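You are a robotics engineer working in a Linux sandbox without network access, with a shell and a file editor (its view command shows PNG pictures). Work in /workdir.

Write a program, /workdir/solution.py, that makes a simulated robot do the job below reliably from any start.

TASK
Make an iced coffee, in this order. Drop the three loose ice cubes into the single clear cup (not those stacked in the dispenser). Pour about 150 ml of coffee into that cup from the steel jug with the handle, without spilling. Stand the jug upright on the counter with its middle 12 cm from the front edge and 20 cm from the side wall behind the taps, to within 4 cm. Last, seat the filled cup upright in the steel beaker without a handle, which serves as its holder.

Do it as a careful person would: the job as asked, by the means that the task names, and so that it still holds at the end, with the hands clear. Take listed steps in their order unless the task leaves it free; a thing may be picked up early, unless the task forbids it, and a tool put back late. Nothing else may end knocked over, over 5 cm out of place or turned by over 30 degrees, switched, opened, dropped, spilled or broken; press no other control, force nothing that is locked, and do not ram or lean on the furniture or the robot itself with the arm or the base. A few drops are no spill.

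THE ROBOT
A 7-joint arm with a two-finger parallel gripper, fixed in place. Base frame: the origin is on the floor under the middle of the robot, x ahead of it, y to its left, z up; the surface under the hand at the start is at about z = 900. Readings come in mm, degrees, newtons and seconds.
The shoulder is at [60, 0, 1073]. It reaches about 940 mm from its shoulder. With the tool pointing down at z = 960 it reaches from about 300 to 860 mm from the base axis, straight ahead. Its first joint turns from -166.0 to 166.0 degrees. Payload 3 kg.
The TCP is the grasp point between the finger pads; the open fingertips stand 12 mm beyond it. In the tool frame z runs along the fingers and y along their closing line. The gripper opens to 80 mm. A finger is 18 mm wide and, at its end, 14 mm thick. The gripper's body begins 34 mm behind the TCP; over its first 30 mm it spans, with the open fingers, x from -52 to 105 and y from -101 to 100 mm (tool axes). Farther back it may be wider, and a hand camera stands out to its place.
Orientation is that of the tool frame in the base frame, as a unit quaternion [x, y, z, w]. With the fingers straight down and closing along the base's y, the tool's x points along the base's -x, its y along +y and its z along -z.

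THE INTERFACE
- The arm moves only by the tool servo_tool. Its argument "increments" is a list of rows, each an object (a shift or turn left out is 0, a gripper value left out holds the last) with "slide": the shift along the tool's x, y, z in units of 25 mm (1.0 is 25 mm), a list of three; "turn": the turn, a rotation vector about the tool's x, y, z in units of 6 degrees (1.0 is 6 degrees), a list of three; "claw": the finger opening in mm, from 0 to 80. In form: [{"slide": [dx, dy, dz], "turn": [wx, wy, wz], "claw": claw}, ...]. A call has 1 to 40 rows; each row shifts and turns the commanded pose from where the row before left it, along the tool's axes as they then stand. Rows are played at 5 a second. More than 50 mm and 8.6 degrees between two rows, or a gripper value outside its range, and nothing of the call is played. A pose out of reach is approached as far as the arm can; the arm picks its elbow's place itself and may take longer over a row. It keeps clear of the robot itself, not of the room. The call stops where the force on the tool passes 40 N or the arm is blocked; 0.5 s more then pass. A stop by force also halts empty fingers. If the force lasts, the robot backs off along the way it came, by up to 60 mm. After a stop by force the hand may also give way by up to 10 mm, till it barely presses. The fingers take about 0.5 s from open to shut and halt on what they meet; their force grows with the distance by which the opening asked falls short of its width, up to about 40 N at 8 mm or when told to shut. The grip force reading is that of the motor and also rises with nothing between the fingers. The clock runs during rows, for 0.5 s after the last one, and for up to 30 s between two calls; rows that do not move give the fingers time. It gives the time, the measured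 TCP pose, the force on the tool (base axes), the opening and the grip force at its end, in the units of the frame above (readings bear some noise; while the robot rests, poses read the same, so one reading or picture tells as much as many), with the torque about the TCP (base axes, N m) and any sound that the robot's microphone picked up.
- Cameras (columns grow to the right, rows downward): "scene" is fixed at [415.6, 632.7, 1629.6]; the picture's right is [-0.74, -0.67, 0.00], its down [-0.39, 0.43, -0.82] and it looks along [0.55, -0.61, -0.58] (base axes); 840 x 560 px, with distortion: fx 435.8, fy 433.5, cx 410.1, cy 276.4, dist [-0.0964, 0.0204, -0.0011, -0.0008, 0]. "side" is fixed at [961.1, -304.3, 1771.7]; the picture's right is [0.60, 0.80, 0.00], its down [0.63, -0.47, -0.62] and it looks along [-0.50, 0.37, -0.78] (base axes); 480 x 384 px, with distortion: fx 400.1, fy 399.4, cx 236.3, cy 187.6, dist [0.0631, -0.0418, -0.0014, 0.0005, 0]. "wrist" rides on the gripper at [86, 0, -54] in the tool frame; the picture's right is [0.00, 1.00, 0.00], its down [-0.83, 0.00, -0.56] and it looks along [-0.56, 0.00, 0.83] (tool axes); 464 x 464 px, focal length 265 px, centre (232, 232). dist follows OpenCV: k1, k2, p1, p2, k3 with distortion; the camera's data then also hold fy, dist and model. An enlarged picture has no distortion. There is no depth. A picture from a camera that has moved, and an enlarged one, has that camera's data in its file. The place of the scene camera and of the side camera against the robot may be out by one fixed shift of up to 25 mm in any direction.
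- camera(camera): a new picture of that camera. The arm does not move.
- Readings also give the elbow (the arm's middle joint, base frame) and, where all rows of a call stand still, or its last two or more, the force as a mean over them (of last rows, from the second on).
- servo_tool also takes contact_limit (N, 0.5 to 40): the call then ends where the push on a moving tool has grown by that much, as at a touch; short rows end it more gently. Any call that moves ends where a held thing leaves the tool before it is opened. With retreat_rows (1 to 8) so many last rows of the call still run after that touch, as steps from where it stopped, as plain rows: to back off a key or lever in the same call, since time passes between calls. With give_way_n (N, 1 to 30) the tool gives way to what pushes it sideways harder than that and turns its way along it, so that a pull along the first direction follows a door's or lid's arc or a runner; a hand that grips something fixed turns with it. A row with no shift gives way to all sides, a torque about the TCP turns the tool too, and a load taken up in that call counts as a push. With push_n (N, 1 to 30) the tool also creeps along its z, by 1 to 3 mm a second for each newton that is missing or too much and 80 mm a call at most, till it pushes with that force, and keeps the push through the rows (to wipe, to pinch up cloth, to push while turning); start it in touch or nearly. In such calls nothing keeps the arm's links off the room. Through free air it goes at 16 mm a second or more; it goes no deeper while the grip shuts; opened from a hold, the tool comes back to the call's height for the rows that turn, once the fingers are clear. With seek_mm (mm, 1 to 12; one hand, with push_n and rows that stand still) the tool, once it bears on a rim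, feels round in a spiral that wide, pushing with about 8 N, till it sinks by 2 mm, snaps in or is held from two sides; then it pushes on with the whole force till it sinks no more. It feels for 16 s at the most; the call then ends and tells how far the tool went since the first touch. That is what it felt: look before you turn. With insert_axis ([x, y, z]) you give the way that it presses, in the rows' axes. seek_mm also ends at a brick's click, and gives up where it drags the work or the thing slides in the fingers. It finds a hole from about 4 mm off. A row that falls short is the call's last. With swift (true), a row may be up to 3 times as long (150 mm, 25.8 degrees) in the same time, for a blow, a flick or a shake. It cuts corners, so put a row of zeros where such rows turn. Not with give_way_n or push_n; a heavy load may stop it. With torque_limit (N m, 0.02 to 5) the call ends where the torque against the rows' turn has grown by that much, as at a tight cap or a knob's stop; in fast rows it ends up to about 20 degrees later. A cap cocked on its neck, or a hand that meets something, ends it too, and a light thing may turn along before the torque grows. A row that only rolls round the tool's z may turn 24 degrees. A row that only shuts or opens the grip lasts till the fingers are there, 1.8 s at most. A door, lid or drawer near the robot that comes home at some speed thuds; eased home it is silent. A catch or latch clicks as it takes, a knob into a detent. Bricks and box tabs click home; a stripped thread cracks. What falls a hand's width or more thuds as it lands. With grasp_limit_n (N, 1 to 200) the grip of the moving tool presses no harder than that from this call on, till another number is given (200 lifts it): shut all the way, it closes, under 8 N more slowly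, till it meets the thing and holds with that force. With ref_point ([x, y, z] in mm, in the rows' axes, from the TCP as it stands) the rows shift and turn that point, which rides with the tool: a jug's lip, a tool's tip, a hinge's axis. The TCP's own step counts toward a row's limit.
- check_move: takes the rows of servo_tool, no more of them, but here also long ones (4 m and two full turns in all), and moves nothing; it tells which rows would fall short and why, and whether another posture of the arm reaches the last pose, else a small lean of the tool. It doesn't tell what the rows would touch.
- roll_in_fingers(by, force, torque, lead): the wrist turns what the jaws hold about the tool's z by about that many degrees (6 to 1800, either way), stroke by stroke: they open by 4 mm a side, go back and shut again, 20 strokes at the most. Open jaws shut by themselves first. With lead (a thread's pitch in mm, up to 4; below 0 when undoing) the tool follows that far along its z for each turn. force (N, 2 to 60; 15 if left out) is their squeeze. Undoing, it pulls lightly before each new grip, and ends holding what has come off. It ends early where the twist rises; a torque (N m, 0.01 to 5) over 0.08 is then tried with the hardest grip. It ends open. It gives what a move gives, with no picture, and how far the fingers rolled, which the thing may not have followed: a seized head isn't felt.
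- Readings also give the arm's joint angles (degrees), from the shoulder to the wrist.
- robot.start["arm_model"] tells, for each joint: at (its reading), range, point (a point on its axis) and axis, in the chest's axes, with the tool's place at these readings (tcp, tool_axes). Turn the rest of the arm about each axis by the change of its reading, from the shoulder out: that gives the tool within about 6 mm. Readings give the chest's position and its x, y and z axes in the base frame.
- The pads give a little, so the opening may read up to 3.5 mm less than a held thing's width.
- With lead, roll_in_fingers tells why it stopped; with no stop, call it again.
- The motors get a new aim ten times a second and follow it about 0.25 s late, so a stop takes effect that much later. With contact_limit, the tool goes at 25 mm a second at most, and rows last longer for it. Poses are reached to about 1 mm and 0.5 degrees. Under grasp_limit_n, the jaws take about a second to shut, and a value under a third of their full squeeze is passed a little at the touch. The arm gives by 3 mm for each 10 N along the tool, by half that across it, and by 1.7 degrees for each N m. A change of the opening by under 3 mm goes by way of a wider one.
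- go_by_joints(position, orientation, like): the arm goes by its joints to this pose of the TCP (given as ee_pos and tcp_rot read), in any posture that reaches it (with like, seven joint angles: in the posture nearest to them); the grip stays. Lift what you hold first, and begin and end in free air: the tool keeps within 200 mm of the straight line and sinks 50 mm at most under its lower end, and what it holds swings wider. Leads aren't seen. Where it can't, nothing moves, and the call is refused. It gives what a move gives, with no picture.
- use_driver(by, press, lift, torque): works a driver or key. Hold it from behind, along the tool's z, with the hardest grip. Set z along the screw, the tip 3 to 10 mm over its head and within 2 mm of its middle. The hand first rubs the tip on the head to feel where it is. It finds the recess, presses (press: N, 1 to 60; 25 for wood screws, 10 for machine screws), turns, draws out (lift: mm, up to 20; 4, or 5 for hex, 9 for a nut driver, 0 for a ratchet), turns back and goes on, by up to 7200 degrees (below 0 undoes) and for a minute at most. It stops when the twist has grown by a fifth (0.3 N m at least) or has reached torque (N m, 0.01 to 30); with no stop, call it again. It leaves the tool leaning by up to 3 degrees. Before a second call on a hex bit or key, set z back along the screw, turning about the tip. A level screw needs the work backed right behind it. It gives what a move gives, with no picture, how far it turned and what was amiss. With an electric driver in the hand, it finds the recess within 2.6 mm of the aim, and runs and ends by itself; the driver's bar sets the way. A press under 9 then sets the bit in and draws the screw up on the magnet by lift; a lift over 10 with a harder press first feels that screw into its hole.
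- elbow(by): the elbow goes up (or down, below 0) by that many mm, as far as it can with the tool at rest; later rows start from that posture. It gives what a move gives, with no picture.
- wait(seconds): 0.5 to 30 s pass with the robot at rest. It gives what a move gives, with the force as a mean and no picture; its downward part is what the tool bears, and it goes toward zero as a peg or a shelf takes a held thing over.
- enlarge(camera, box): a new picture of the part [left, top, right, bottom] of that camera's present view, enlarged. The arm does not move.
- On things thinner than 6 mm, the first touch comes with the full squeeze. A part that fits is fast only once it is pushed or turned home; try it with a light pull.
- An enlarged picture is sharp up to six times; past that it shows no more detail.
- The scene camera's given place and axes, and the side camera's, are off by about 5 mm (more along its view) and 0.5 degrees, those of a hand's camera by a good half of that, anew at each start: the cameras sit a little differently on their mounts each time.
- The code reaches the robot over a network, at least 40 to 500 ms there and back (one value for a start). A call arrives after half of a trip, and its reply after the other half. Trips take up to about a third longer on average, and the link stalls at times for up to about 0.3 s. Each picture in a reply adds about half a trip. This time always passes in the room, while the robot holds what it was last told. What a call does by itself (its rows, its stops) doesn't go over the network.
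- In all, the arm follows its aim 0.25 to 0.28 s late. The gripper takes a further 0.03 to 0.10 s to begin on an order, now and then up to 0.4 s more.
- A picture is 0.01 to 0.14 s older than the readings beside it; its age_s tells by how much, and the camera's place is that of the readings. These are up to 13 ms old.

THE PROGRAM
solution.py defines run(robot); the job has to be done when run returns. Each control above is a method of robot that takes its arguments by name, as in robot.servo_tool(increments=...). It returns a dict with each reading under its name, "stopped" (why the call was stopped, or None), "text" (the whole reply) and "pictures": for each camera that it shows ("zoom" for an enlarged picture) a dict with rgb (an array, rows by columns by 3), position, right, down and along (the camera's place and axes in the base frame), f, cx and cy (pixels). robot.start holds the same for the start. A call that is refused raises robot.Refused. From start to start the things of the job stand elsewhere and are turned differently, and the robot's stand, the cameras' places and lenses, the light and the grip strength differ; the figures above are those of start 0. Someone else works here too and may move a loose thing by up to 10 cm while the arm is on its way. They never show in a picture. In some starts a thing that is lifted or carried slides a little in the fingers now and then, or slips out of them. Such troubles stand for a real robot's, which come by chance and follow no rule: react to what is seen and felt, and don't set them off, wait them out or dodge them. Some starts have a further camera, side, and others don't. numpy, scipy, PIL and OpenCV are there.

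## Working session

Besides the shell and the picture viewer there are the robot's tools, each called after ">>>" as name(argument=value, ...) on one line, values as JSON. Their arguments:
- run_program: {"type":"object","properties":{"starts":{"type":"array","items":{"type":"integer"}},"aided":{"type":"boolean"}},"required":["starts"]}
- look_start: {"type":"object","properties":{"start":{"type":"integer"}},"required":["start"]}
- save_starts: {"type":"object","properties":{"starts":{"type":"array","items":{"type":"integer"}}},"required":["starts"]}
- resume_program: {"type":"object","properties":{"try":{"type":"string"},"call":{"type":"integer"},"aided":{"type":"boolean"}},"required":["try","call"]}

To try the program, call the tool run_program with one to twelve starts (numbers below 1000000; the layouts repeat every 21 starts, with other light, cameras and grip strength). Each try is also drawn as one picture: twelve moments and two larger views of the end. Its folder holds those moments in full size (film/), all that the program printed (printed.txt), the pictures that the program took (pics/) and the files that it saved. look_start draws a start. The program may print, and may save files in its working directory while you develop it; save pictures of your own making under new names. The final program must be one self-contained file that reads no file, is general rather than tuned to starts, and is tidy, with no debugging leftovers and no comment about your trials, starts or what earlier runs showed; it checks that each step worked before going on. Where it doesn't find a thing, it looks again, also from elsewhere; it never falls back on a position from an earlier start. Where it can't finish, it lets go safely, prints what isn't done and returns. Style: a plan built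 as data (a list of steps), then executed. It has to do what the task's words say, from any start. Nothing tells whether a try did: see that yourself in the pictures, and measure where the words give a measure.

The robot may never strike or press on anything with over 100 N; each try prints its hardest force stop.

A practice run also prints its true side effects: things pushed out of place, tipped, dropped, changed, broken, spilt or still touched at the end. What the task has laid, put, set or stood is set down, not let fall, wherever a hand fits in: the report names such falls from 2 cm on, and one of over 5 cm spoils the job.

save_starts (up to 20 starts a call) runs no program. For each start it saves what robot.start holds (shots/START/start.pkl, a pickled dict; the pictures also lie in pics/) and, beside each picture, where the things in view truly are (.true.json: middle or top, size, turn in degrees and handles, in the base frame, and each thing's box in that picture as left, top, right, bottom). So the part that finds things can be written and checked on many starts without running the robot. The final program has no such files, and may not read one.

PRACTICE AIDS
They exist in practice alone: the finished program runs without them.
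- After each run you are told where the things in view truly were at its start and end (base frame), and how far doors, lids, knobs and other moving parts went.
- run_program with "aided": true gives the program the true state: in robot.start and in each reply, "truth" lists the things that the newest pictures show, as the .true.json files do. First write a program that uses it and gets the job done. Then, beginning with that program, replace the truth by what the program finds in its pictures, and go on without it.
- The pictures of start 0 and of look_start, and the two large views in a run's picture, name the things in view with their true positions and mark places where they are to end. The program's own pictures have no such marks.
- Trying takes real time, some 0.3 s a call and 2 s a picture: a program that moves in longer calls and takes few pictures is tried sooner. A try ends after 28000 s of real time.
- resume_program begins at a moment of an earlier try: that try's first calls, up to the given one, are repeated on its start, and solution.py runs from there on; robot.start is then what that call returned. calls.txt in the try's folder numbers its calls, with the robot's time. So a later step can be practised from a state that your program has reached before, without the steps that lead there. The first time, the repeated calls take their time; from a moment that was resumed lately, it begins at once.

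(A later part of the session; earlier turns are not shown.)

```bash
cd /workdir; sed -n 1,520p solution.py
```

```text
"""Make an iced coffee: ice into the cup, coffee onto it, the jug to its place, the cup into its holder.

Lengths are in mm and angles in degrees. A pose is a 4 x 4 matrix; most functions take stacks of them.
The counter's frame has its origin on the worktop where the front edge meets the side wall, x toward
the back, y along the front edge and z up.
"""
import itertools
from contextlib import suppress
from dataclasses import dataclass, field, replace
from functools import cached_property
from operator import itemgetter

import cv2
import numpy as np
from scipy import ndimage
from scipy.spatial.transform import Rotation


class Trouble(Exception):
    """A step cannot be finished as it was begun."""


class BadGrip(Trouble):
    """A step cannot be finished with the thing held as it is."""


class NoWay(BadGrip):
    """The arm finds no clear way to where it has to go."""


# ---------------------------------------------------------------- poses

def shift(x=0.0, y=0.0, z=0.0):
    x, y, z = np.broadcast_arrays(x, y, z)
    pose = np.tile(np.eye(4), x.shape + (1, 1))
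    pose[..., :3, 3] = np.stack([x, y, z], -1)
    return pose


def at(point):
    return shift(*np.moveaxis(np.asarray(point, float), -1, 0))


def turn(axis, angle):
    angle = np.radians(angle)
    i, j = {"x": (1, 2), "y": (2, 0), "z": (0, 1)}[axis]
    pose = np.tile(np.eye(4), np.shape(angle) + (1, 1))
    pose[..., i, i] = pose[..., j, j] = np.cos(angle)
    pose[..., j, i] = np.sin(angle)
    pose[..., i, j] = -np.sin(angle)
    return pose


def inverse(pose):
    return np.linalg.inv(pose)


def place(pose):
    return pose[..., :3, 3]


def apply(pose, points):
    """The points (..., n, 3), given in the pose's frame, in the frame above it."""
    return np.asarray(points) @ np.swapaxes(pose[..., :3, :3], -1, -2) + pose[..., None, :3, 3]


def length(vector):
    return np.linalg.norm(vector, axis=-1)


def heading(pose):
    return np.degrees(np.arctan2(pose[..., 1, 0], pose[..., 0, 0]))


def tilt(pose):
    return np.degrees(np.arccos(np.clip(pose[..., 2, 2], -1, 1)))


def wrap(angle, period=360):
    return (angle + period / 2) % period - period / 2


def turn_between(a, b):
    """The rotation vector (radians, outer axes) that turns pose a into pose b."""
    change = b[..., :3, :3] @ np.swapaxes(a[..., :3, :3], -1, -2)
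    return Rotation.from_matrix(change.reshape(-1, 3, 3)).as_rotvec().reshape(change.shape[:-1])


def turned(vector):
    vector = np.asarray(vector, float)
    pose = np.tile(np.eye(4), vector.shape[:-1] + (1, 1))
    pose[..., :3, :3] = Rotation.from_rotvec(vector.reshape(-1, 3)).as_matrix().reshape(vector.shape + (3,))
    return pose


def gap_between(a, b):
    """How far two poses are apart, in mm and in degrees."""
    return length(place(a) - place(b)), np.degrees(length(turn_between(a, b)))


def line(a, b, count):
    """Poses on the straight way from a to b, without a; the new axis comes before the matrices."""
    a, b = np.broadcast_arrays(a, b)
    share = np.arange(1, count + 1)[:, None] / count
    poses = turned(turn_between(a, b)[..., None, :] * share) @ a[..., None, :, :]
    poses[..., :3, 3] = place(a)[..., None, :] + (place(b) - place(a))[..., None, :] * share
    return poses


def grid(*values):
    """All combinations of the values, one flat array for each argument."""
    return np.array(list(itertools.product(*values)), float).T


def ring(radius, height, count):
    angle = np.arange(count) * 2 * np.pi / count
    return np.stack([radius * np.cos(angle), radius * np.sin(angle), np.full(count, float(height))], -1)


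DOWN = turn("y", 180)


# ---------------------------------------------------------------- the arm

# Each joint: link length, twist and offset (modified Denavit-Hartenberg), its angle at reading 0, its sense.
JOINTS = [(0, 0, 0, 0, 1), (0, -90, 0, 0, 1), (0, 90, 316, 0, 1), (82.5, 90, 0, 0, -1),
          (-82.5, -90, 384, 0, 1), (0, 90, 0, 180, -1), (88, 90, 0, 45, 1)]
FLANGE_TO_TOOL = shift(z=207) @ turn("z", 135)
STRAIGHT_ELBOW = 31

# Balls (x, y, z, radius) that cover the links, by joint number, and the hand, in the tool's frame.
LINK_BALLS = {
    2: [(0, 0, -160, 62), (0, 0, -110, 62), (0, 0, -60, 58), (20, 10, -15, 58), (82, 20, 0, 58), (82, 60, 0, 56)],
    3: [(0, 0, 20, 58), (0, 0, 60, 56), (-82, 60, 0, 58), (-82, 100, 0, 60)],
    4: [(0, 0, -230, 60), (0, 35, -185, 54), (0, 75, -140, 40), (0, 85, -100, 38), (0, 88, -62, 40),
        (0, 50, 0, 58), (0, 82, 0, 56)],
    5: [(0, 0, 8, 56), (45, 12, 0, 52), (88, 38, 0, 52), (88, -5, 0, 49), (88, -40, 0, 47)],
    6: [(0, 0, 78, 48)],
}
HAND_BALLS = np.array(
    [(0, y, -53, 20) for y in np.linspace(-85, 85, 13)] + [(0, y, -79, 28) for y in np.linspace(-77, 77, 8)]
    + [(0, s * y, -116, r) for s in (-1, 1) for y, r in ((58, 30), (84, 22))]
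    + [(-40, y, z, 17) for y in (-8, 8) for z in (-56, -80)]
    + [(97, 0, -70, 27), (72, 0, -82, 12), (50, 0, -92, 13)])
FINGER_TIP = 12
CAMERA_IN_TOOL = shift(86, 0, -54) @ turn("y", -34.26) @ turn("z", 90)


def finger_balls(opening):
    return np.array([(0, s * (opening / 2 + y), z, r) for s in (-1, 1)
                     for y, z, r in ((7, 3, 9), (7, -8, 10), (16, -24, 12))])


class Arm:
    """Kinematics for stacks of joint angles."""

    def __init__(self, start):
        model = start["arm_model"]
        self.shoulder = np.add(start["chest position"], model["point"][0])
        self.low, self.high = np.array(model["range"], float).T
        self.low[3] = STRAIGHT_ELBOW
        self.links = [turn("x", twist) @ shift(reach, 0, offset) for reach, twist, offset, _, _ in JOINTS]
        self.links[0] = at(self.shoulder)
        self.zero, self.sense = np.array(JOINTS)[:, 3:].T

    def frames(self, joints):
        """The poses of the seven links and of the tool."""
        turns = turn("z", self.zero + self.sense * joints)
        frames = [np.eye(4)]
        for k, link in enumerate(self.links):
            frames.append(frames[-1] @ link @ turns[..., k, :, :])
        return frames[1:] + [frames[-1] @ FLANGE_TO_TOOL]

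    def tool(self, joints):
        return self.frames(joints)[-1]

    def solve(self, joints, goal, rounds=3):
        """Move the joints by as little as it takes to reach the goal; tell where that worked."""
        for count in range(rounds + 1):
            *links, tool = self.frames(joints)
            error = np.concatenate([(place(goal) - place(tool)) / 400, turn_between(tool, goal)], -1)
            if count == rounds:
                return joints, length(error) < 0.004
            axes = np.stack([link[..., :3, 2] for link in links], -2) * self.sense[:, None]
            levers = place(tool)[..., None, :] - np.stack([place(link) for link in links], -2)
            jacobian = np.concatenate([np.cross(axes, levers) / 400, axes], -1)
            square = np.swapaxes(jacobian, -1, -2) @ jacobian + 2e-4 * np.eye(6)
            step = np.degrees(jacobian @ np.linalg.solve(square, error[..., None]))[..., 0]
            step /= np.maximum(1, np.abs(step).max(-1, keepdims=True) / 25)
            joints = np.clip(joints + step, self.low, self.high)

    def postures(self, goals, swings):
        """Postures for each goal, with the elbow swung to several sides: (index of the goal, joints)."""
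        index, swing = grid(range(len(goals)), swings)
        index = index.astype(int)
        goals = goals[index]
        away = place(goals) - 200 * goals[:, :3, 2] - self.shoulder
        joints = np.tile([0.0, -15, 0, 115, 0, 75, 0], (len(goals), 1))
        joints[:, 0] = np.degrees(np.arctan2(away[:, 1], away[:, 0])) + swing
        joints[:, 2] = -swing
        roll = heading(inverse(self.tool(joints)) @ goals)
        middle = (self.low[6] + self.high[6]) / 2
        joints[:, 6] = np.clip(middle + wrap(roll - middle), self.low[6] + 10, self.high[6] - 10)
        joints, reached = self.solve(joints, goals, 14)
        return index[reached], joints[reached]

    def follow(self, joints, paths):
        """The joints along each path (n, steps, 4, 4), and which paths the arm can follow smoothly."""
        joints = np.broadcast_to(joints, (len(paths), 7))
        trail = np.repeat(joints[:, None], paths.shape[1] + 1, 1)
        alive = np.arange(len(paths))
        for k in range(paths.shape[1]):
            if len(alive):
                moved, reached = self.solve(trail[alive, k], paths[alive, k])
                smooth = np.abs(moved - trail[alive, k]).max(-1) < 30
                trail[alive, k + 1] = moved
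                alive = alive[reached & smooth]
        return trail[:, 1:], np.isin(np.arange(len(paths)), alive)

    def strain(self, joints):
        """0 for an easy posture, about 1 for each joint at its end."""
        room = np.minimum(joints - self.low, self.high - joints)
        easy = np.array([25, 20, 25, 18, 25, 15, 25])
        return (np.clip(1 - room / easy, 0, 1) ** 2).sum(-1) + (joints[..., 2] / 150) ** 2


# ---------------------------------------------------------------- the workplace

COUNTER_HEIGHT = 900
TALLEST = 120

# The fixed furniture in the counter's frame. Boxes: x, y and z ranges.
BOXES = [
    ((0, 1400), (-50, 0), (0, 1100)),           # side wall
    ((-440, -80), (-300, -140), (-900, 640)),   # order kiosk
    ((-400, -260), (-140, -40), (20, 100)),     # its shelf
    ((42, 56), (572, 1190), (0, 204)),          # frame of the pick-up hatches
    ((42, 74), (592, 1170), (0, 174)),          # its door guides
    ((70, 304), (606, 1136), (0, 19)),          # pick-up trays
    ((88, 192), (614, 1128), (0, 46)),          # their dishes
    ((-100, 1400), (-50, 2200), (1000, 1200)),  # roof
]
MACHINE = shift(685, 385) @ turn("z", -20)
MACHINE_BOXES = [((0, 550), (-222, 222), (0, 90)), ((125, 550), (-222, 222), (0, 300)),
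                 ((34, 550), (-230, 230), (283, 560))]
TAPS = [((276, 204), (318, 329)), ((338, 190), (336, 329)), ((398, 206), (353, 329))]  # foot, mouth
TAP_STEM, TAP_MOUTH, TAP_TUBE, TAP_FOOT = 270, 252, 7, 25
DRAIN, DRAIN_RADIUS = (333, 334), 57
PLATE, PLATE_RADIUS = (566, 1089), 160
# The robot's own column and the mast on its stand, in the base frame: middle, radius, top.
STAND = [((60, 0), 85, 1130), ((-160, 175), 35, 1700)]

# The loose things, in a frame at the middle of their foot. The jug's x points to its spout.
CUBE_HEIGHT = 19
CUP_HEIGHT, CUP_RIM, CUP_WALL, CUP_TAPER = 118, 44.3, 42.2, 6.6
BEAKER_HEIGHT, BEAKER_SEAT = 88, 26
JUG_HEIGHT, JUG_RIM, JUG_TAPER, JUG_LIP, JUG_MIDDLE = 110, 34, -4.7, 43.5, -18
# Upright cylinders (x, radius, bottom, top) that cover them as they stand ...
CYLINDERS = {
    "cube": [(0, 14, 0, 20)],
    "cup": [(0, 36, 0, 60), (0, 41, 60, 105), (0, 45, 105, 119)],
    "beaker": [(0, 44, 0, 89)],
    "jug": [(0, 43, 0, 60), (0, 38, 60, 111), (28, 15, 90, 111), (-50, 12, 30, 100), (-70, 12, 42, 92)],
}
# ... and balls that cover them as they are carried.
LOAD_BALLS = {
    "cube": np.array([(0, 0, 10, 12)]),
    "cup": np.array([(*p, r) for a, z, r in ((17, 12, 13), (20, 38, 15), (23, 68, 15), (31, 104, 14))
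                     for p in ring(a, z, 8)]),
    "jug": np.array([(*p, r) for a, z, r in ((31, 11, 13), (27, 36, 15), (22, 66, 16), (23, 98, 13))
                     for p in ring(a, z, 10)]
                    + [(35, 0, 103, 9), (-52, 0, 91, 10), (-68, 0, 82, 11), (-72, 0, 62, 11), (-58, 0, 44, 11)]),
}


@dataclass(eq=False)
class Thing:
    kind: str
    shape: "Shape"
    pose: np.ndarray = None


def outside(*excess):
    """The signed distance to a solid, from the amounts by which a point passes its bounds."""
    return np.sqrt(sum(np.maximum(e, 0) ** 2 for e in excess)) + np.minimum(np.maximum.reduce(excess), 0)


def box_distance(coordinates, ranges):
    return outside(*[np.abs(c - (a + b) / 2) - (b - a) / 2 for c, (a, b) in zip(coordinates, ranges)])


def cylinder_distance(coordinates, middle, radius, bottom, top):
    x, y, z = coordinates
    across = np.sqrt((x - float(middle[0])) ** 2 + (y - float(middle[1])) ** 2)
    return outside(across - radius, np.abs(z - (bottom + top) / 2) - (top - bottom) / 2)


def tap_distance(coordinates, foot, mouth):
    x, y, z = coordinates
    arch = float(length(np.subtract(mouth, foot))) / 2
    ex, ey = (mouth[0] - foot[0]) / arch / 2, (mouth[1] - foot[1]) / arch / 2
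    along = (x - foot[0]) * ex + (y - foot[1]) * ey - arch
    aside = (x - foot[0]) * ey - (y - foot[1]) * ex
    above = np.sqrt(along ** 2 + (z - TAP_STEM) ** 2) - arch
    below = np.minimum(np.abs(along + arch), np.sqrt((along - arch) ** 2 + np.maximum(TAP_MOUTH - z, 0) ** 2))
    tube = np.sqrt(np.where(z > TAP_STEM, above, below) ** 2 + aside ** 2) - TAP_TUBE
    return np.minimum.reduce([tube, cylinder_distance(coordinates, foot, TAP_FOOT, 0, 10),
                              cylinder_distance(coordinates, foot, 15, 0, 28)])


def coordinates_in(pose, points):
    return np.ascontiguousarray(apply(inverse(pose), points.reshape(-1, 3)).T, np.float32)


@dataclass
class World:
    """Where the counter and the loose things are, in the base frame."""
    counter: np.ndarray
    things: list = field(default_factory=list)
    unseen: float = 0.0  # up to this height there may be things whose place isn't known

    def standing(self, x, y, angle=0.0):
        """The pose of something that stands at this place of the counter."""
        return self.counter @ shift(x, y) @ turn("z", angle)

    def on_counter(self, points):
        return apply(inverse(self.counter), np.reshape(points, (-1, 3))).reshape(np.shape(points))

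    def distance(self, points, without=(), worktop=True):
        """How far the points are from the furniture and from the loose things, but for those named."""
        here, machine = coordinates_in(self.counter, points), coordinates_in(self.counter @ MACHINE, points)
        parts = [box_distance(here, box) for box in BOXES] + [box_distance(machine, box) for box in MACHINE_BOXES]
        parts += [tap_distance(here, *tap) for tap in TAPS]
        if worktop:
            parts.append(outside(-here[0], here[2] - self.unseen))
        for thing in self.things:
            if thing not in without:
                for x, *size in CYLINDERS[thing.kind]:
                    parts.append(cylinder_distance(here, self.on_counter(place(thing.pose @ shift(x))), *size))
        return np.minimum.reduce(parts).reshape(points.shape[:-1])

    def hides(self, eyes, points, without=()):
        """For each eye (n, 3) and each point (m, 3): whether something stands between them."""
        rays = points + np.linspace(0, 1, 20)[1:, None, None, None] * (eyes[:, None] - points)
        return self.distance(rays, without, worktop=False).min(0) < -3

    def clearance(self, poses, balls, without=(), worktop=True):
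        """The least room round balls that ride with the poses."""
        flat = poses.reshape(-1, 4, 4)
        room = [(self.distance(apply(flat[k:k + 600], balls[:, :3]), without, worktop) - balls[:, 3]).min(-1)
                for k in range(0, len(flat), 600)]
        return np.concatenate(room + [[]]).reshape(poses.shape[:-2])

    def arm_clearance(self, arm, joints):
        """The least room round the links, and between the moving parts and the robot's stand."""
        frames = arm.frames(joints)
        room = np.full(joints.shape[:-1], np.inf)
        for k, balls in [*LINK_BALLS.items(), (7, HAND_BALLS)]:
            balls = np.array(balls, float)
            if k < 7:
                room = np.minimum(room, self.clearance(frames[k], balls))
            points = np.moveaxis(apply(frames[k], balls[:, :3]), -1, 0)
            for middle, radius, top in STAND[k < 5:]:
                room = np.minimum(room, (cylinder_distance(points, middle, radius, 0, top) - balls[:, 3]).min(-1))
        return room



# ---------------------------------------------------------------- pictures

WRIST_SIZE, WRIST_FOCUS = 464, 265.4
PALM_ROW = 420
FAINT = 0.001  # the power of an edge that counts half


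@dataclass
class View:
    """A camera's pose (x right, y down, z ahead), its lens, its picture and the pixels that are free of the hand."""
    pose: np.ndarray
    focus: tuple = (WRIST_FOCUS, WRIST_FOCUS)
    centre: tuple = (WRIST_SIZE / 2, WRIST_SIZE / 2)
    distortion: tuple = (0, 0, 0, 0, 0)
    rgb: np.ndarray = None
    free: np.ndarray = None
    edge_maps: dict = field(default_factory=dict)

    @classmethod
    def of(cls, picture):
        pose = np.eye(4)
        pose[:3] = np.transpose([picture[key] for key in ("right", "down", "along", "position")])
        return cls(pose, (picture["f"], picture.get("fy", picture["f"])), (picture["cx"], picture["cy"]),
                   tuple(picture.get("dist", cls.distortion)), picture["rgb"],
                   np.ones(picture["rgb"].shape[:2], bool))

    def project(self, points):
        """The columns and rows at which the points show; far outside the picture for those behind it."""
        x, y, z = coordinates_in(self.pose, points)
        ahead = z > 0.7 * np.hypot(x, y)
        z = np.where(ahead, z, np.inf)
        x, y = x / z, y / z
        if any(self.distortion):
            k1, k2, p1, p2, k3 = self.distortion
            square = x * x + y * y
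            gain = 1 + square * (k1 + square * (k2 + square * k3))
            x, y = (x * gain + 2 * p1 * x * y + p2 * (square + 2 * x * x),
                    y * gain + 2 * p2 * x * y + p1 * (square + 2 * y * y))
        return [np.where(ahead, value * focus + centre, -1e4).astype(np.float32).reshape(points.shape[:-1])
                for value, focus, centre in zip((x, y), self.focus, self.centre)]

    def shows(self, points):
        return sample(self.free.astype(np.float32), *self.project(points)) > 0.9

    def with_free(self, *images):
        return np.dstack([*images, np.ones(self.free.shape)]).astype(np.float32) * self.free[..., None]

    @cached_property
    def tones(self):
        """How pale each pixel is (wood 0, grey about 1), and the logarithm of its brightness against the wood's."""
        red, green, blue = np.moveaxis(cv2.GaussianBlur(self.rgb.astype(np.float32), (0, 0), 0.6), -1, 0) + 10
        ratio, light = blue / red, np.log(red + green + blue)
        wood = (green < 0.85 * red) & (ratio < 0.55)
        usual, lit = (np.median(ratio[wood]), np.median(light[wood])) if wood.mean() > 0.02 else (0.3, np.median(light))
        return np.clip((ratio - usual) / (0.95 - usual), -0.1, 1), light - lit

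    @cached_property
    def maps(self):
        pale, light = self.tones
        return {"wood": self.with_free(np.clip(1.5 - 4 * pale, 0, 1)),
                "pale": self.with_free(np.clip(pale, 0, 0.5) * 2),
                "dark": self.with_free(np.clip(-light - 0.5, 0, 1))}

    def edge_map(self, blur):
        """The direction across sharp edges (as cosine and sine of twice its angle), weaker where they are faint."""
        blur = np.clip(round(2 * blur) / 2, 1, 12)
        if blur not in self.edge_maps:
            even = odd = power = 0
            for tone, weight in zip(self.tones, (1, 0.5)):
                y, x = np.gradient(weight * (tone - cv2.GaussianBlur(tone, (0, 0), 3)))
                even, odd, power = even + x * x - y * y, odd + 2 * x * y, power + x * x + y * y
            even, odd = [cv2.GaussianBlur(part, (0, 0), blur) for part in (even, odd)]
            around = cv2.GaussianBlur(power, (0, 0), 2 * blur) + cv2.GaussianBlur(power, (0, 0), blur) + FAINT / blur
            self.edge_maps[blur] = self.with_free(1.6 * even / around, 1.6 * odd / around)
        return self.edge_maps[blur]


def sample(image, columns, rows):
    """The image's values between its pixels, and zero outside it."""
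    count, width = columns.size, 1024
    maps = [np.pad(part.ravel(), (0, -count % width + width)).reshape(-1, width) for part in (columns, rows)]
    values = cv2.remap(image, *maps, cv2.INTER_LINEAR)
    return values.reshape(-1, *image.shape[2:])[:count].reshape(columns.shape + image.shape[2:])


def free_pixels(balls):
    """The part of the hand camera's picture that neither the palm nor the balls (in the tool's frame) hide."""
    columns, rows = np.meshgrid(*[(np.arange(0, WRIST_SIZE, 4) - WRIST_SIZE / 2 + 1.5) / WRIST_FOCUS] * 2)
    rays = np.stack([columns, rows, np.ones_like(rows)], -1)
    middles = apply(inverse(CAMERA_IN_TOOL), balls[:, :3])
    along = np.maximum(rays / length(rays)[..., None] @ middles.T, 0)
    free = (length(middles) ** 2 - along ** 2 > (balls[:, 3] + 1.5) ** 2).all(-1).repeat(4, 0).repeat(4, 1)
    free[PALM_ROW:] = False
    return free


# ---------------------------------------------------------------- matching shapes to pictures

@dataclass
class Shape:
    """What a thing looks like: short pieces of its edges (n, 2, 3), and patches (map's name, weight, points)."""
    edges: np.ndarray
    patches: tuple = ()


def edges_along(*lines, spacing):
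    """Short pieces, evenly spread, of the lines through the given corners."""
    pieces = []
    for corners in map(np.array, lines):
        marks = np.concatenate([[0], np.cumsum(length(np.diff(corners, axis=0)))])
        count = max(round(marks[-1] / spacing), 1)
        ends = (np.arange(count)[:, None] + 0.5) * marks[-1] / count + (0, 0.3)
        pieces.append(np.stack([np.interp(ends, marks, values) for values in corners.T], -1))
    return np.concatenate(pieces)


def circle(radius, height, middle=(0, 0)):
    points = ring(radius, height, 120) + (*middle, 0)
    return np.concatenate([points, points[:1]])


def agreement(views, shape, poses, blur):
    """How well the views show the shape at each pose, up to about 1. blur is in mm."""
    chunks = np.array_split(poses, 1 + len(poses) * len(shape.edges) // 200000)
    if len(chunks) > 1:
        return np.concatenate([agreement(views, shape, chunk, blur) for chunk in chunks])
    ends = [apply(poses, shape.edges[:, k]) for k in (0, 1)]
    sums = np.zeros((1 + len(shape.patches), 2, len(poses)))
    for view in views:
        (columns, rows), (next_columns, next_rows) = view.project(ends[0]), view.project(ends[1])
        distance = np.median(length(ends[0][:, 0] - place(view.pose)))
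        even, odd, free = np.moveaxis(sample(view.edge_map(blur * view.focus[0] / distance), columns, rows), -1, 0)
        x, y = next_columns - columns, next_rows - rows
        sums[0] += ((even * (y * y - x * x) - odd * 2 * x * y) / (x * x + y * y + 1e-9)).mean(-1), free.mean(-1)
        for total, (name, _, points) in zip(sums[1:], shape.patches):
            total += sample(view.maps[name], *view.project(apply(poses, points))).mean(-2).T
    weights = [1] + [weight for _, weight, _ in shape.patches]
    return weights @ (sums[:, 0] / np.maximum(sums[:, 1], 0.3 * len(views)))


def peak(score, reach, step, rounds=3):
    """Where within ±reach score(*values) is highest, and how high: on a grid first, then ever finer."""
    tried = grid(*[np.arange(-r, r + s / 2, s) for r, s in zip(reach, step)])
    for level in np.arange(2 * rounds + 1) // 2:
        scores = score(*tried)
        best = tried[:, scores.argmax()]
        tried = best[:, None] + grid(*[(-s, 0, s) for s in np.divide(step, 2 ** (level + 1))])
    return best, scores.max()


# ---------------------------------------------------------------- the hand camera's mount
```

```bash
cd /workdir; sed -n 520,1000p solution.py
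```

```text
def fit_mount(views, opening):
    """How the hand camera sits against its given pose, from where the open finger pads show."""
    corners = np.array([(8.9, 2, 9.5), (8.9, 8.7, 9.5), (8.9, 8.7, -4.9),
                        (8.9, 7.7, -4.9), (-8.3, 7.7, -4.9), (-8.3, 3, -4.9)]) + (0, opening / 2, 0)
    pads = Shape(edges_along(*[corners[k:k + 3] * (1, side, 1) for k in (0, 3) for side in (-1, 1)], spacing=1.5))
    views = [replace(view, pose=CAMERA_IN_TOOL, free=np.ones_like(view.free), edge_maps={}) for view in views]
    offset, score = peak(lambda *offset: agreement(views, pads, shift(*offset), 0.4), (9, 7, 11), (1, 1, 1))
    return inverse(CAMERA_IN_TOOL) @ at(-offset) @ CAMERA_IN_TOOL if score > 0.5 else np.eye(4)


# ---------------------------------------------------------------- the counter

def disc(radius, height):
    return np.concatenate([ring(radius, height, 10), ring(radius / 2, height, 5)])


def counter_shape():
    """Its front edge, the foot of the wall, the drain, the pick-up trays and the round plate, and the wood between."""
    trays = [[(200, y, 13), (305, y, 13), (305, y + 118, 13), (200, y + 118, 13)] for y in (607, 810, 1013)]
    edges = edges_along([(3, 0, 0), (3, 560, 0)], [(49, 560, 0), (49, 0, 0), (800, 0, 0)], *trays,
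                        circle(DRAIN_RADIUS, 2, DRAIN), circle(PLATE_RADIUS, 3, PLATE), spacing=25)
    wood = grid(range(75, 640, 70), range(35, 1200, 70), (0,)).T
    wood = wood[(length(wood[:, :2] - DRAIN) > DRAIN_RADIUS + 20) & (length(wood[:, :2] - PLATE) > PLATE_RADIUS + 20)
                & ((wood[:, 0] > 330) | (wood[:, 1] < 580))]
    beyond = [grid((-150, -60, 20), range(40, 1200, 80), (0,)).T, grid(range(60, 800, 80), (0,), (30, 120)).T]
    fittings = [grid((150, 270), (667, 870, 1073), (16,)).T, disc(35, 0) + (*DRAIN, 0), disc(130, 0) + (*PLATE, 0)]
    return Shape(edges, (("wood", 1, wood), ("wood", -0.6, np.concatenate(beyond)),
                         ("wood", -0.6, np.concatenate(fittings))))


COUNTER = counter_shape()


def guess_counter(views):
    """The counter's rough pose, with the robot anywhere in front of it and turned any way."""
    def counter(x, y, angle):
        return turn("z", angle) @ shift(x + 300, y - 550, COUNTER_HEIGHT)

    best, _ = peak(lambda *tried: agreement(views, COUNTER, counter(*tried), 25), (200, 400, 180), (40, 40, 5), 1)
    return counter(*best)


def fit_counter(views, pose):
    """The counter's pose near this one that agrees best with the views."""
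    for blur in (12, 5, 2):
        def moved(x, y, angle):
            return pose @ shift(300, 400) @ turn("z", angle) @ shift(x - 300, y - 400)

        step = np.multiply(blur, (1, 1, 0.15))
        best, score = peak(lambda *move: agreement(views, COUNTER, moved(*move), blur), 4 * step, step, 2)
        pose = moved(*best)
    if score < 0.9:
        raise Trouble("the counter isn't to be made out")
    return pose


# ---------------------------------------------------------------- the loose things

def cube_shape():
    square = np.array([(1, 1), (-1, 1), (-1, -1), (1, -1), (1, 1)]) * 9.8
    lines = [np.column_stack([square, np.full(5, z)]) for z in (2, 16)] + [[(*c, 2), (*c, 16)] for c in square[:4]]
    return Shape(edges_along(*lines, spacing=4.5),
                 (("pale", 0.3, grid((-7, 0, 7), (-7, 0, 7), (4, 14)).T), ("pale", -0.25, ring(23, 9, 16))))


def jug_shape():
    """The rim with the spout, the sides of the handle, and the dark inside."""
    angle = np.linspace(-np.pi, np.pi, 181)
    radius = 34.6 + (JUG_LIP - 34.6) * np.exp(-(np.degrees(angle) / 19) ** 2)
    rim = np.stack([radius * np.cos(angle), radius * np.sin(angle), np.full(181, JUG_HEIGHT - 1.3)], -1)
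    angle = np.radians(np.linspace(70, 170, 12))
    sides = [np.stack([22 * np.cos(angle) - 51.5, np.full(12, y), 24 * np.sin(angle) + 73], -1) for y in (-7.8, 7.8)]
    return Shape(edges_along(rim, *sides, spacing=3.5),
                 (("wood", -0.5, disc(27, JUG_HEIGHT)), ("dark", 0.2, disc(27, JUG_HEIGHT)),
                  ("pale", 0.15, np.array([(38, 0, 108), (-45, 0, 96), (-55, 0, 96), (-65, 0, 91)]))))


def cup_shape(coffee=0.0):
    """The rim, the ridge under it, and the foot or else the surface of so many ml of coffee with the ice in it."""
    rings = circle(45, 116.4), circle(41.3, 105.4)
    if coffee < 25:
        return Shape(edges_along(*rings, circle(30.5, 4), spacing=7))
    level = np.interp(coffee, (25, 90, 150, 230), (23, 46, 64, 83))
    radius = 27.8 + level * np.tan(np.radians(CUP_TAPER))
    return Shape(edges_along(*rings, circle(radius, level), spacing=7), (("dark", 0.15, ring(radius - 5, level, 20)),))


def beaker_shape():
    return Shape(edges_along(circle(43.8, 86.4), circle(37.2, 85.2), spacing=9),
                 (("wood", -0.5, disc(33, BEAKER_HEIGHT)), ("dark", -0.2, ring(40.5, 86, 16))))


SHAPES = {"cube": cube_shape(), "jug": jug_shape(), "cup": cup_shape(), "beaker": beaker_shape()}
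# For each kind: the turn after which it looks the same, the room it needs, the agreement that shows it to be there.
PERIOD = {"cube": 90, "jug": 360, "cup": 0, "beaker": 0}
FOOT = {"cube": 6, "jug": 30, "cup": 22, "beaker": 30}
ENOUGH = {"cube": 0.36, "jug": 0.55, "cup": 0.35, "beaker": 0.38}


def outline(thing):
    return apply(thing.pose, thing.shape.edges[:, 0])


def fit_near(views, thing, pose, reach, turns):
    """The pose near this one at which a standing thing agrees best with the views, and that agreement."""
    for blur, step, rounds in ((2, (3, 3, 9), 1), (1, (1, 1, 3), 2)):
        def moved(x, y, angle):
            return pose @ shift(x, y) @ turn("z", angle)

        best, score = peak(lambda *move: agreement(views, thing.shape, moved(*move), blur),
                           (reach, reach, turns), step if turns else (*step[:2], 1e-3), rounds)
        pose, reach, turns = moved(*best), 2, min(turns, 6)
    return pose, score


def fit_thing(view, thing, reach):
    """Where the view shows the thing, if that is within reach of its known pose."""
    pose, score = fit_near([view], thing, thing.pose, reach, min(PERIOD[thing.kind] / 2, 3 * reach))
    return pose if score > ENOUGH[thing.kind] else None


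def part_shows(view, thing, part):
    """Whether these few of the thing's edges show at their known place, and no better at another."""
    thing = replace(thing, shape=Shape(thing.shape.edges[part]))
    here, around = [fit_near([view], thing, thing.pose, reach, 0)[1] for reach in (6, 42)]
    return here > np.clip(around - 0.08, 0.4, 0.7)


def search(views, world, thing, surplus=0.0):
    """Where on the free worktop the views show the thing best, if they show it well enough."""
    across, along = np.arange(55, 780, 5), np.arange(15, 920, 5)
    poses = world.standing(*grid(across, along))
    room = world.distance(place(poses @ shift(z=12)), without=(thing,), worktop=False)
    possible = (room > FOOT[thing.kind]) & (length(place(poses)[:, :2]) < 1050)
    if thing.kind == "cube":
        possible &= length(world.on_counter(place(poses))[:, :2] - DRAIN) > DRAIN_RADIUS + 3
    scores = np.full(len(poses), -np.inf)
    scores[possible] = agreement(views, thing.shape, poses[possible], 3)
    tops = ndimage.maximum_filter(scores.reshape(len(across), -1), 7).ravel() == scores
    likely = poses[np.argsort(np.where(tops, -scores, np.inf))[:8]]
    pose, score = max((fit_near(views, thing, pose, 6, PERIOD[thing.kind] / 2) for pose in likely), key=itemgetter(1))
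    return pose if score > ENOUGH[thing.kind] + surplus else None


def change_in_cup(cup, first, second):
    """The share of the cup's lower part that looks different in two views from the same place."""
    points = apply(cup.pose, np.concatenate([ring(r, z, 2 * r) for r in range(2, 29, 3) for z in (12, 32)]))
    first, second = [sample(cv2.GaussianBlur(np.dstack(view.tones), (0, 0), 1), *view.project(points))
                     for view in (first, second)]
    return (np.abs(second - first).sum(-1) > 0.15).mean()


# How far a pinched wall shifts and turns as a rule: along the rim, between the pads, and up.
PINCH_PLAY = np.array([2, 2, 6, 2, 4, 5])
PALM_EDGE = shift(22, 0, -34)
JUG_BASE = edges_along(circle(43.7, 2), spacing=3.5)


def fit_grip(view, tool, opening, hold, random):
    """The grip in which the view shows a vessel that is held by its wall, if it shows it at all.

    The rim tells how far it has slid. The jug's foot shows only faintly, but tells best how far it has swung.
    """
    grip, edges = hold.grip, hold.thing.shape.edges
    view = replace(view, free=np.ones_like(view.free), edge_maps={})
    view.free[int(view.project(place(tool @ PALM_EDGE))[1]):] = False
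    points = apply(inverse(grip), edges[:, 0])
    clear = (points[:, 0] > 6) | View(CAMERA_IN_TOOL, free=free_pixels(finger_balls(opening))).shows(points)
    parts = [(1, Shape(edges[clear & view.shows(apply(tool, points)) & (edges[:, 0, 0] > -CUP_RIM - 2)]))]
    if len(parts[0][1].edges) < 8:
        return None
    if hold.thing.kind == "jug":
        eye = place(grip @ CAMERA_IN_TOOL)[:2]
        parts.append((0.35, Shape(JUG_BASE[JUG_BASE[:, 0, :2] @ eye > 25 * length(eye)])))
    up = grip[2, :3] * (1, 0, 1) / length(grip[2, ::2])
    pinch = np.eye(4)
    pinch[:3, :3] = np.transpose([np.cross((0, 1, 0), up), (0, 1, 0), up])
    moves = random.normal(size=(3000, 6)) * PINCH_PLAY
    moves[1000:, 2] = random.uniform(-8, 38, 2000)
    moves[2300:, 4] *= 4
    for blur in (3, 3, 2, 2, 1.3, 1.3, 0.8, 0.8, 0.8, 0.8):
        grips = grip @ pinch @ at(moves[:, :3]) @ turned(np.radians(moves[:, 3:])) @ inverse(pinch)
        scores = (sum(weight * agreement([view], shape, tool @ inverse(grips), blur) for weight, shape in parts)
                  - 0.04 * np.log1p((moves / PINCH_PLAY) ** 2).sum(-1))
        best = moves[np.argsort(-scores)[:40]]
        spread = np.cov(best.T) / 2 + np.diag(PINCH_PLAY / 20) ** 2
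        moves = np.concatenate([best, random.choice(best, 600) + random.multivariate_normal(np.zeros(6), spread, 600)])
    return grips[scores.argmax()] if scores.max() > 0.3 else None


# ---------------------------------------------------------------- moving

# The longest shift and turn of one row.
SWIFT, STEADY, SLOW, FEELING = (32, 8), (18, 5), (10, 2.5), (3, 1.5)
# The room that the links, the hand, the fingers and a load need at the least.
LEAST_ROOM = np.array([17, 7, 1, 2])[:, None, None]
ROUTE_STEPS = 24


@dataclass
class Ways:
    """Ways to do one thing: the tool's key poses for each (ways, keys, 4, 4), and what speaks against each."""
    keys: np.ndarray
    cost: np.ndarray
    opening: float
    load: np.ndarray = None  # balls in the tool's frame
    touches: tuple = ()      # the things that the hand or its load is meant to reach
    split: int = 4           # checks between two keys
    bend: float = 0          # the least bend of the elbow, where some reach has to be kept in hand

    def paths(self, chosen):
        keys = self.keys[chosen]
        between = line(keys[:, :-1], keys[:, 1:], self.split) if keys.shape[1] > 1 else keys[:, :0]
        return np.concatenate([keys[:, :1], between.reshape(len(keys), -1, 4, 4)], 1)


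def reading_pose(reading):
    return at(reading["ee_pos"]) @ turned(Rotation.from_quat(reading["tcp_rot"]).as_rotvec())


def eased_chunks(keys, pace):
    """Poses a row apart along the keys, in chunks that fit one call and begin and end gently."""
    distance, angle = gap_between(keys[:-1], keys[1:])
    marks = np.concatenate([[0], np.cumsum(np.maximum(distance / pace[0], angle / pace[1]) + 1e-6)])
    chunks = int(np.ceil(marks[-1] / 36))
    size = marks[-1] / chunks
    rows = np.arange(int(np.ceil(size)) + (3 if size > 1 else 0))
    speed = np.minimum(np.minimum(rows + 1, len(rows) - rows) / 4, 1)
    for chunk in range(chunks):
        position = np.interp(size * (chunk + np.cumsum(speed) / speed.sum()), marks, np.arange(len(keys)))
        index = np.minimum(position.astype(int), len(keys) - 2)
        share = (position - index)[:, None]
        poses = turned(turn_between(keys[index], keys[index + 1]) * share) @ keys[index]
        poses[:, :3, 3] = place(keys[index]) * (1 - share) + place(keys[index + 1]) * share
        yield poses


class Driver:
    """Moves the arm along paths that it has tried in its model first, and keeps the latest readings."""

    def __init__(self, robot, world):
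        self.robot, self.world, self.arm = robot, world, Arm(robot.start)
        self.random = np.random.default_rng(0)
        self.note(robot.start)

    def note(self, reading):
        self.pose, self.joints = reading_pose(reading), np.array(reading["joint angles"], float)
        self.opening = reading["opening"]
        return reading

    def play(self, keys, pace, **options):
        """Pass through the key poses. Gives the reason if the arm was stopped."""
        for poses in eased_chunks(np.concatenate([self.pose[None], np.reshape(keys, (-1, 4, 4))]), pace):
            steps = inverse(np.concatenate([self.pose[None], poses[:-1]])) @ poses
            turns = np.degrees(turn_between(np.eye(4), steps))
            rows = [{"slide": (s / 25).tolist(), "turn": (t / 6).tolist()} for s, t in zip(place(steps), turns)]
            stopped = self.note(self.robot.servo_tool(increments=rows, **options))["stopped"]
            distance, angle = gap_between(self.pose, poses[-1])
            if stopped or distance > 12 or angle > 4:
                return stopped or "the arm fell short"
        return None

    def move(self, keys, pace, **options):
        stopped = self.play(keys, pace, **options)
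        if stopped:
            raise Trouble(stopped)

    def set_opening(self, width, **options):
        if options or abs(width - self.opening) > 3:
            self.note(self.robot.servo_tool(increments=[{"claw": width}], **options))

    def weigh(self, seconds):
        """What the tool bears, in newtons."""
        return -self.note(self.robot.wait(seconds=seconds))["mean force"][2]

    def margins(self, joints, poses, ways, near):
        """The room to spare round each part (parts, paths, steps); near the work, what is to be touched is left out."""
        world, touches = self.world, ways.touches if near else ()
        rooms = [world.arm_clearance(self.arm, joints), world.clearance(poses, HAND_BALLS, touches),
                 world.clearance(poses, finger_balls(ways.opening), touches, worktop=not near)]
        rooms.append(np.full_like(rooms[0], 99) if ways.load is None
                     else world.clearance(poses, ways.load, touches, worktop=not near))
        return np.array(rooms) - LEAST_ROOM

    def judge(self, joints, ways, chosen):
        """The cost of the chosen ways when they are begun at these joints; infinite where they can't be done."""
        cost = np.full(len(chosen), np.inf)
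        if len(chosen):
            paths = ways.paths(chosen)
            trail, smooth = self.arm.follow(joints, paths)
            smooth &= trail[..., 3].min(-1) > ways.bend
            least = self.margins(trail[smooth], paths[smooth], ways, near=True).min(-1)
            cost[smooth] = np.where(least.min(0) < 0, np.inf, 3 * np.exp(-least / 12).sum(0)
                                    + 2 * self.arm.strain(trail[smooth]).max(-1))
        return cost + ways.cost[chosen]

    def rate(self, ways, effort=0.0, swings=(-35, 0, 35)):
        """The least cost of each way in any posture; effort weighs how far the joints have to go to get there."""
        chosen, joints = self.arm.postures(ways.keys[:, 0], swings)
        cost = np.full(len(ways.keys), np.inf)
        np.minimum.at(cost, chosen, self.judge(joints, ways, chosen) + effort * length(joints - self.joints))
        return cost

    def prospect(self, ways):
        """What a later step will cost, without counting on a special posture or on one way alone."""
        return np.sort(self.rate(ways, swings=(0,)))[:2].mean()

    def at_ease(self, point, reach=450, rise=200):
        """A point on the way from the shoulder to this one where the hand can turn freely."""
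        away = (point - self.arm.shoulder) * (1, 1, 0)
        return self.arm.shoulder + away / length(away)[..., None] * reach + np.multiply(rise, (0, 0, 1))

    def routes(self, goal, count):
        """Random arcs from here to the goal. They turn either way round, and keep a load as upright as it is."""
        share = np.linspace(0, 1, ROUTE_STEPS + 1)[None, 1:, None]
        first, last = place(self.pose), place(goal)
        span = length(last - first)
        boldness = self.random.uniform(0, 1, (count, 1, 1))

        def bend(end):
            aside = self.random.normal(size=(count, 1, 3)) * (30 + 0.25 * span)
            up = self.random.uniform(0, 150 + 0.5 * span, (count, 1, 1)) * (0, 0, 1)
            inward = self.random.uniform(0, 1.2, (count, 1, 1)) ** 2 * (self.at_ease(end) - end)
            return end + boldness * (aside + up + inward)

        second, third = bend(first), bend(last)
        x, y, z, w = Rotation.from_rotvec(turn_between(self.pose, goal)).as_quat()
        twist = wrap(2 * np.degrees(np.arctan2(z, w)))
        rest = turn_between(self.pose, turn("z", -twist) @ goal)
        twist = twist - 360 * np.sign(twist) * (self.random.uniform(size=(count, 1)) < abs(twist) / 400)
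        early, late = self.random.uniform(0, 0.4, (2, count, 1, 1)) * boldness
        done = np.clip((share - early) / (1 - early - late), 0, 1)
        poses = turn("z", twist * done[..., 0]) @ turned(rest * done) @ self.pose
        poses[..., :3, 3] = ((1 - share) ** 3 * first + 3 * (1 - share) ** 2 * share * second
                             + 3 * (1 - share) * share ** 2 * third + share ** 3 * last)
        return poses

    def best_route(self, joints, ways, way, count):
        """The best of some routes from here, in this posture, to the beginning of one way: (cost, poses, way)."""
        routes = self.routes(ways.keys[way, 0], count)
        trail, smooth = self.arm.follow(joints, routes)
        trail, routes = trail[smooth], routes[smooth]
        if not len(routes):
            return np.inf, None, way
        margins = self.margins(trail, routes, ways, near=False)
        here = self.margins(joints[None, None], self.pose[None, None], ways, near=False)
        needed = np.minimum(np.minimum(here, np.maximum(margins[..., -1:], 0)) - 3, 12)
        stride = length(np.diff(place(routes), axis=1, prepend=np.tile(place(self.pose), (len(routes), 1, 1))))
        lowest = np.array([(0, 0, FINGER_TIP)]) if ways.load is None else ways.load[:, :3]
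        height = apply(routes, lowest)[..., 2].min(-1) - COUNTER_HEIGHT
        over_floor = (self.world.on_counter(place(routes))[..., 0] < 60) & (ways.load is not None)
        toll = 1 / 600 + np.clip(1 - height / (TALLEST + 25), 0, 1) / 60 + over_floor / 150
        cost = (4 * np.exp(-margins / 25).sum(0).mean(-1) + 2 * np.exp(-margins.min(-1) / 12).sum(0)
                + (stride * toll).sum(-1)
                + self.arm.strain(trail).max(-1) * 2 + np.abs(np.diff(trail, axis=1)).max(-1).sum(-1) / 300)
        cost[(margins < needed).any((0, 2))] = np.inf
        best = np.argsort(cost)[:12]
        cost = cost[best] + self.judge(trail[best, -1], ways, np.full(len(best), way))
        return cost.min(), routes[best[cost.argmin()]], way

    def find_route(self, joints, ways, order):
        """A route to one of the first few ways in this order, and which way that is; None if there is none."""
        for tried, count in ((order[:3], 60), (order[:8], 150)):
            cost, route, way = min((self.best_route(joints, ways, way, count) for way in tried), key=itemgetter(0))
            if np.isfinite(cost):
                return route, way
        return None

    def swing_elbow(self, ways, order):
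        """With the tool almost at rest, change to a posture from which there is a route. Tells whether it did."""
        for joints in self.arm.postures(self.pose[None], (0, -35, 35))[1]:
            trail = np.linspace(self.joints, joints, 8)[None]
            poses = self.arm.tool(trail)
            safe = gap_between(poses, self.pose)[0].max() < 20 and self.margins(trail, poses, ways, False).min() > 15
            if safe and self.find_route(joints, ways, order):
                orientation = Rotation.from_matrix(self.pose[:3, :3]).as_quat()
                self.note(self.robot.go_by_joints(position=place(self.pose).tolist(),
                                                  orientation=orientation.tolist(), like=joints.tolist()))
                return True
        return False

    def stop_over(self, ways, order, pace):
        """Go to a place in free air, and turn the hand there as one of the first ways needs it."""
        stops = np.tile(ways.keys[order[:4], :1], (6, 1, 1, 1, 1))
        for stop, (reach, rise) in zip(stops, itertools.product((350, 450, 550), (120, 300))):
            stop[..., :3, 3] = self.at_ease(place(stop), reach, rise)
        stops = stops.reshape(-1, 1, 4, 4)
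        self.travel(Ways(stops, self.random.uniform(0, 2, len(stops)), ways.opening, ways.load), pace, 0)

    def travel(self, ways, pace, detours=3):
        """Go to the beginning of the best way that can be got to, and tell which one that is."""
        rating = self.rate(ways, effort=1 / 160)
        order = [way for way in np.argsort(rating) if np.isfinite(rating[way])]
        found = order and self.find_route(self.joints, ways, order)
        if found:
            route, way = found
            self.move(route, pace)
            return way
        if not order or not detours:
            raise NoWay("no clear way leads there")
        if not self.swing_elbow(ways, order):
            self.stop_over(ways, order, pace)
        return self.travel(ways, pace, detours - 1)


# ---------------------------------------------------------------- ways to look, grip, pour and set down
# A grip is the tool's pose in the frame of the thing that it holds.

STANDOFF = 100
POUR_FROM, POUR_LIMIT = 38, 80
POUR_SIDES = turn("z", np.arange(0, 360, 15))
JUG_GOAL = (120, 200)


@dataclass
class Grips:
    """A family of grips, and what speaks against each."""
    poses: np.ndarray
    cost: np.ndarray
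    opening: float       # of the fingers, before the grip and after it
    widths: tuple        # the openings that show the thing to be held
    squeeze: float = 200
    lift: int = 45


def cube_grips(opening=42):
    face, skew, lean, side = grid(range(0, 360, 90), range(-24, 25, 12), (-40, -30, -20, 0, 20, 30, 40), (-10, 0, 10))
    poses = turn("z", face + skew) @ turn("y", lean) @ turn("x", side) @ DOWN
    tips = np.transpose(grid((-9, 9), (-opening / 2 - 14, opening / 2 + 14), (FINGER_TIP,)))
    poses[:, :3, 3] = -4 * poses[:, :3, 2]
    poses[:, 2, 3] += 3 - apply(poses, tips)[..., 2].min(-1)
    cost = (skew / 22) ** 2 + (lean / 30) ** 2 + (side / 10) ** 2
    return Grips(poses, cost, opening, widths=(14, 30), squeeze=15, lift=STANDOFF)


def rim_grips(side, lean, flip, radius, height, taper):
    """On a vessel's wall, as deep as the palm allows, for the wall may slide. A lean raises the camera."""
    palm = 34 * np.cos(np.radians(lean)) - 20 * np.abs(np.sin(np.radians(lean)))
    depth = np.minimum(palm - 3 + taper / 3, 27)
    on_wall = turn("z", side) @ shift(0, radius, height) @ turn("x", -taper) @ shift(z=-depth)
    return Grips(on_wall @ DOWN @ turn("z", flip) @ turn("y", lean), ((27 - depth) / 3.3) ** 2, 28, (1, 7))


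def jug_grips():
    """Left or right of the handle, best with the camera toward the spout; and which of them can pour.

    A pinch on the handle itself can't keep the full jug from swinging.
    """
    right, back, lean, blind = grid((0, 1), range(-30, 46, 15), range(0, 31, 10), (0, 1))
    grips = rim_grips(np.where(right, 180 - back, back), lean, 180 * (right == blind), JUG_RIM, JUG_HEIGHT, JUG_TAPER)
    can_pour = (back >= 0) & np.where(blind, lean == 0, back + lean >= 25)
    grips.cost = grips.cost + can_pour * (3 * blind + 1.2 * (lean == 0))
    return grips, np.flatnonzero(can_pour)


CUP_SIDES = range(0, 360, 15)
CUP_GRIPS = rim_grips(*grid(CUP_SIDES, (-12, 0, 12, 24, 35, 45), (0, 180)), CUP_WALL, CUP_HEIGHT, CUP_TAPER)
JUG_GRIPS, POURING_GRIPS = jug_grips()
GRIPS = {"cube": cube_grips(), "cup": CUP_GRIPS, "jug": JUG_GRIPS}


@dataclass
class Hold:
    """A thing in the fingers."""
    thing: Thing
    grip: np.ndarray
    seen: bool = True

    def __post_init__(self):
        self.first_grip = self.grip

    def update(self, grip):
        """Take over a grip that was measured, unless it is as good as the known one."""
        self.seen = grip is not None
        if self.seen and np.greater(gap_between(grip, self.grip), (2.5, 3.5)).any():
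            self.grip = grip

    def is_firm(self):
        slide = place(self.grip)[2] - place(self.first_grip)[2]
        return self.seen and slide < 8 and tilt(self.grip @ inverse(self.first_grip)) < 16
```

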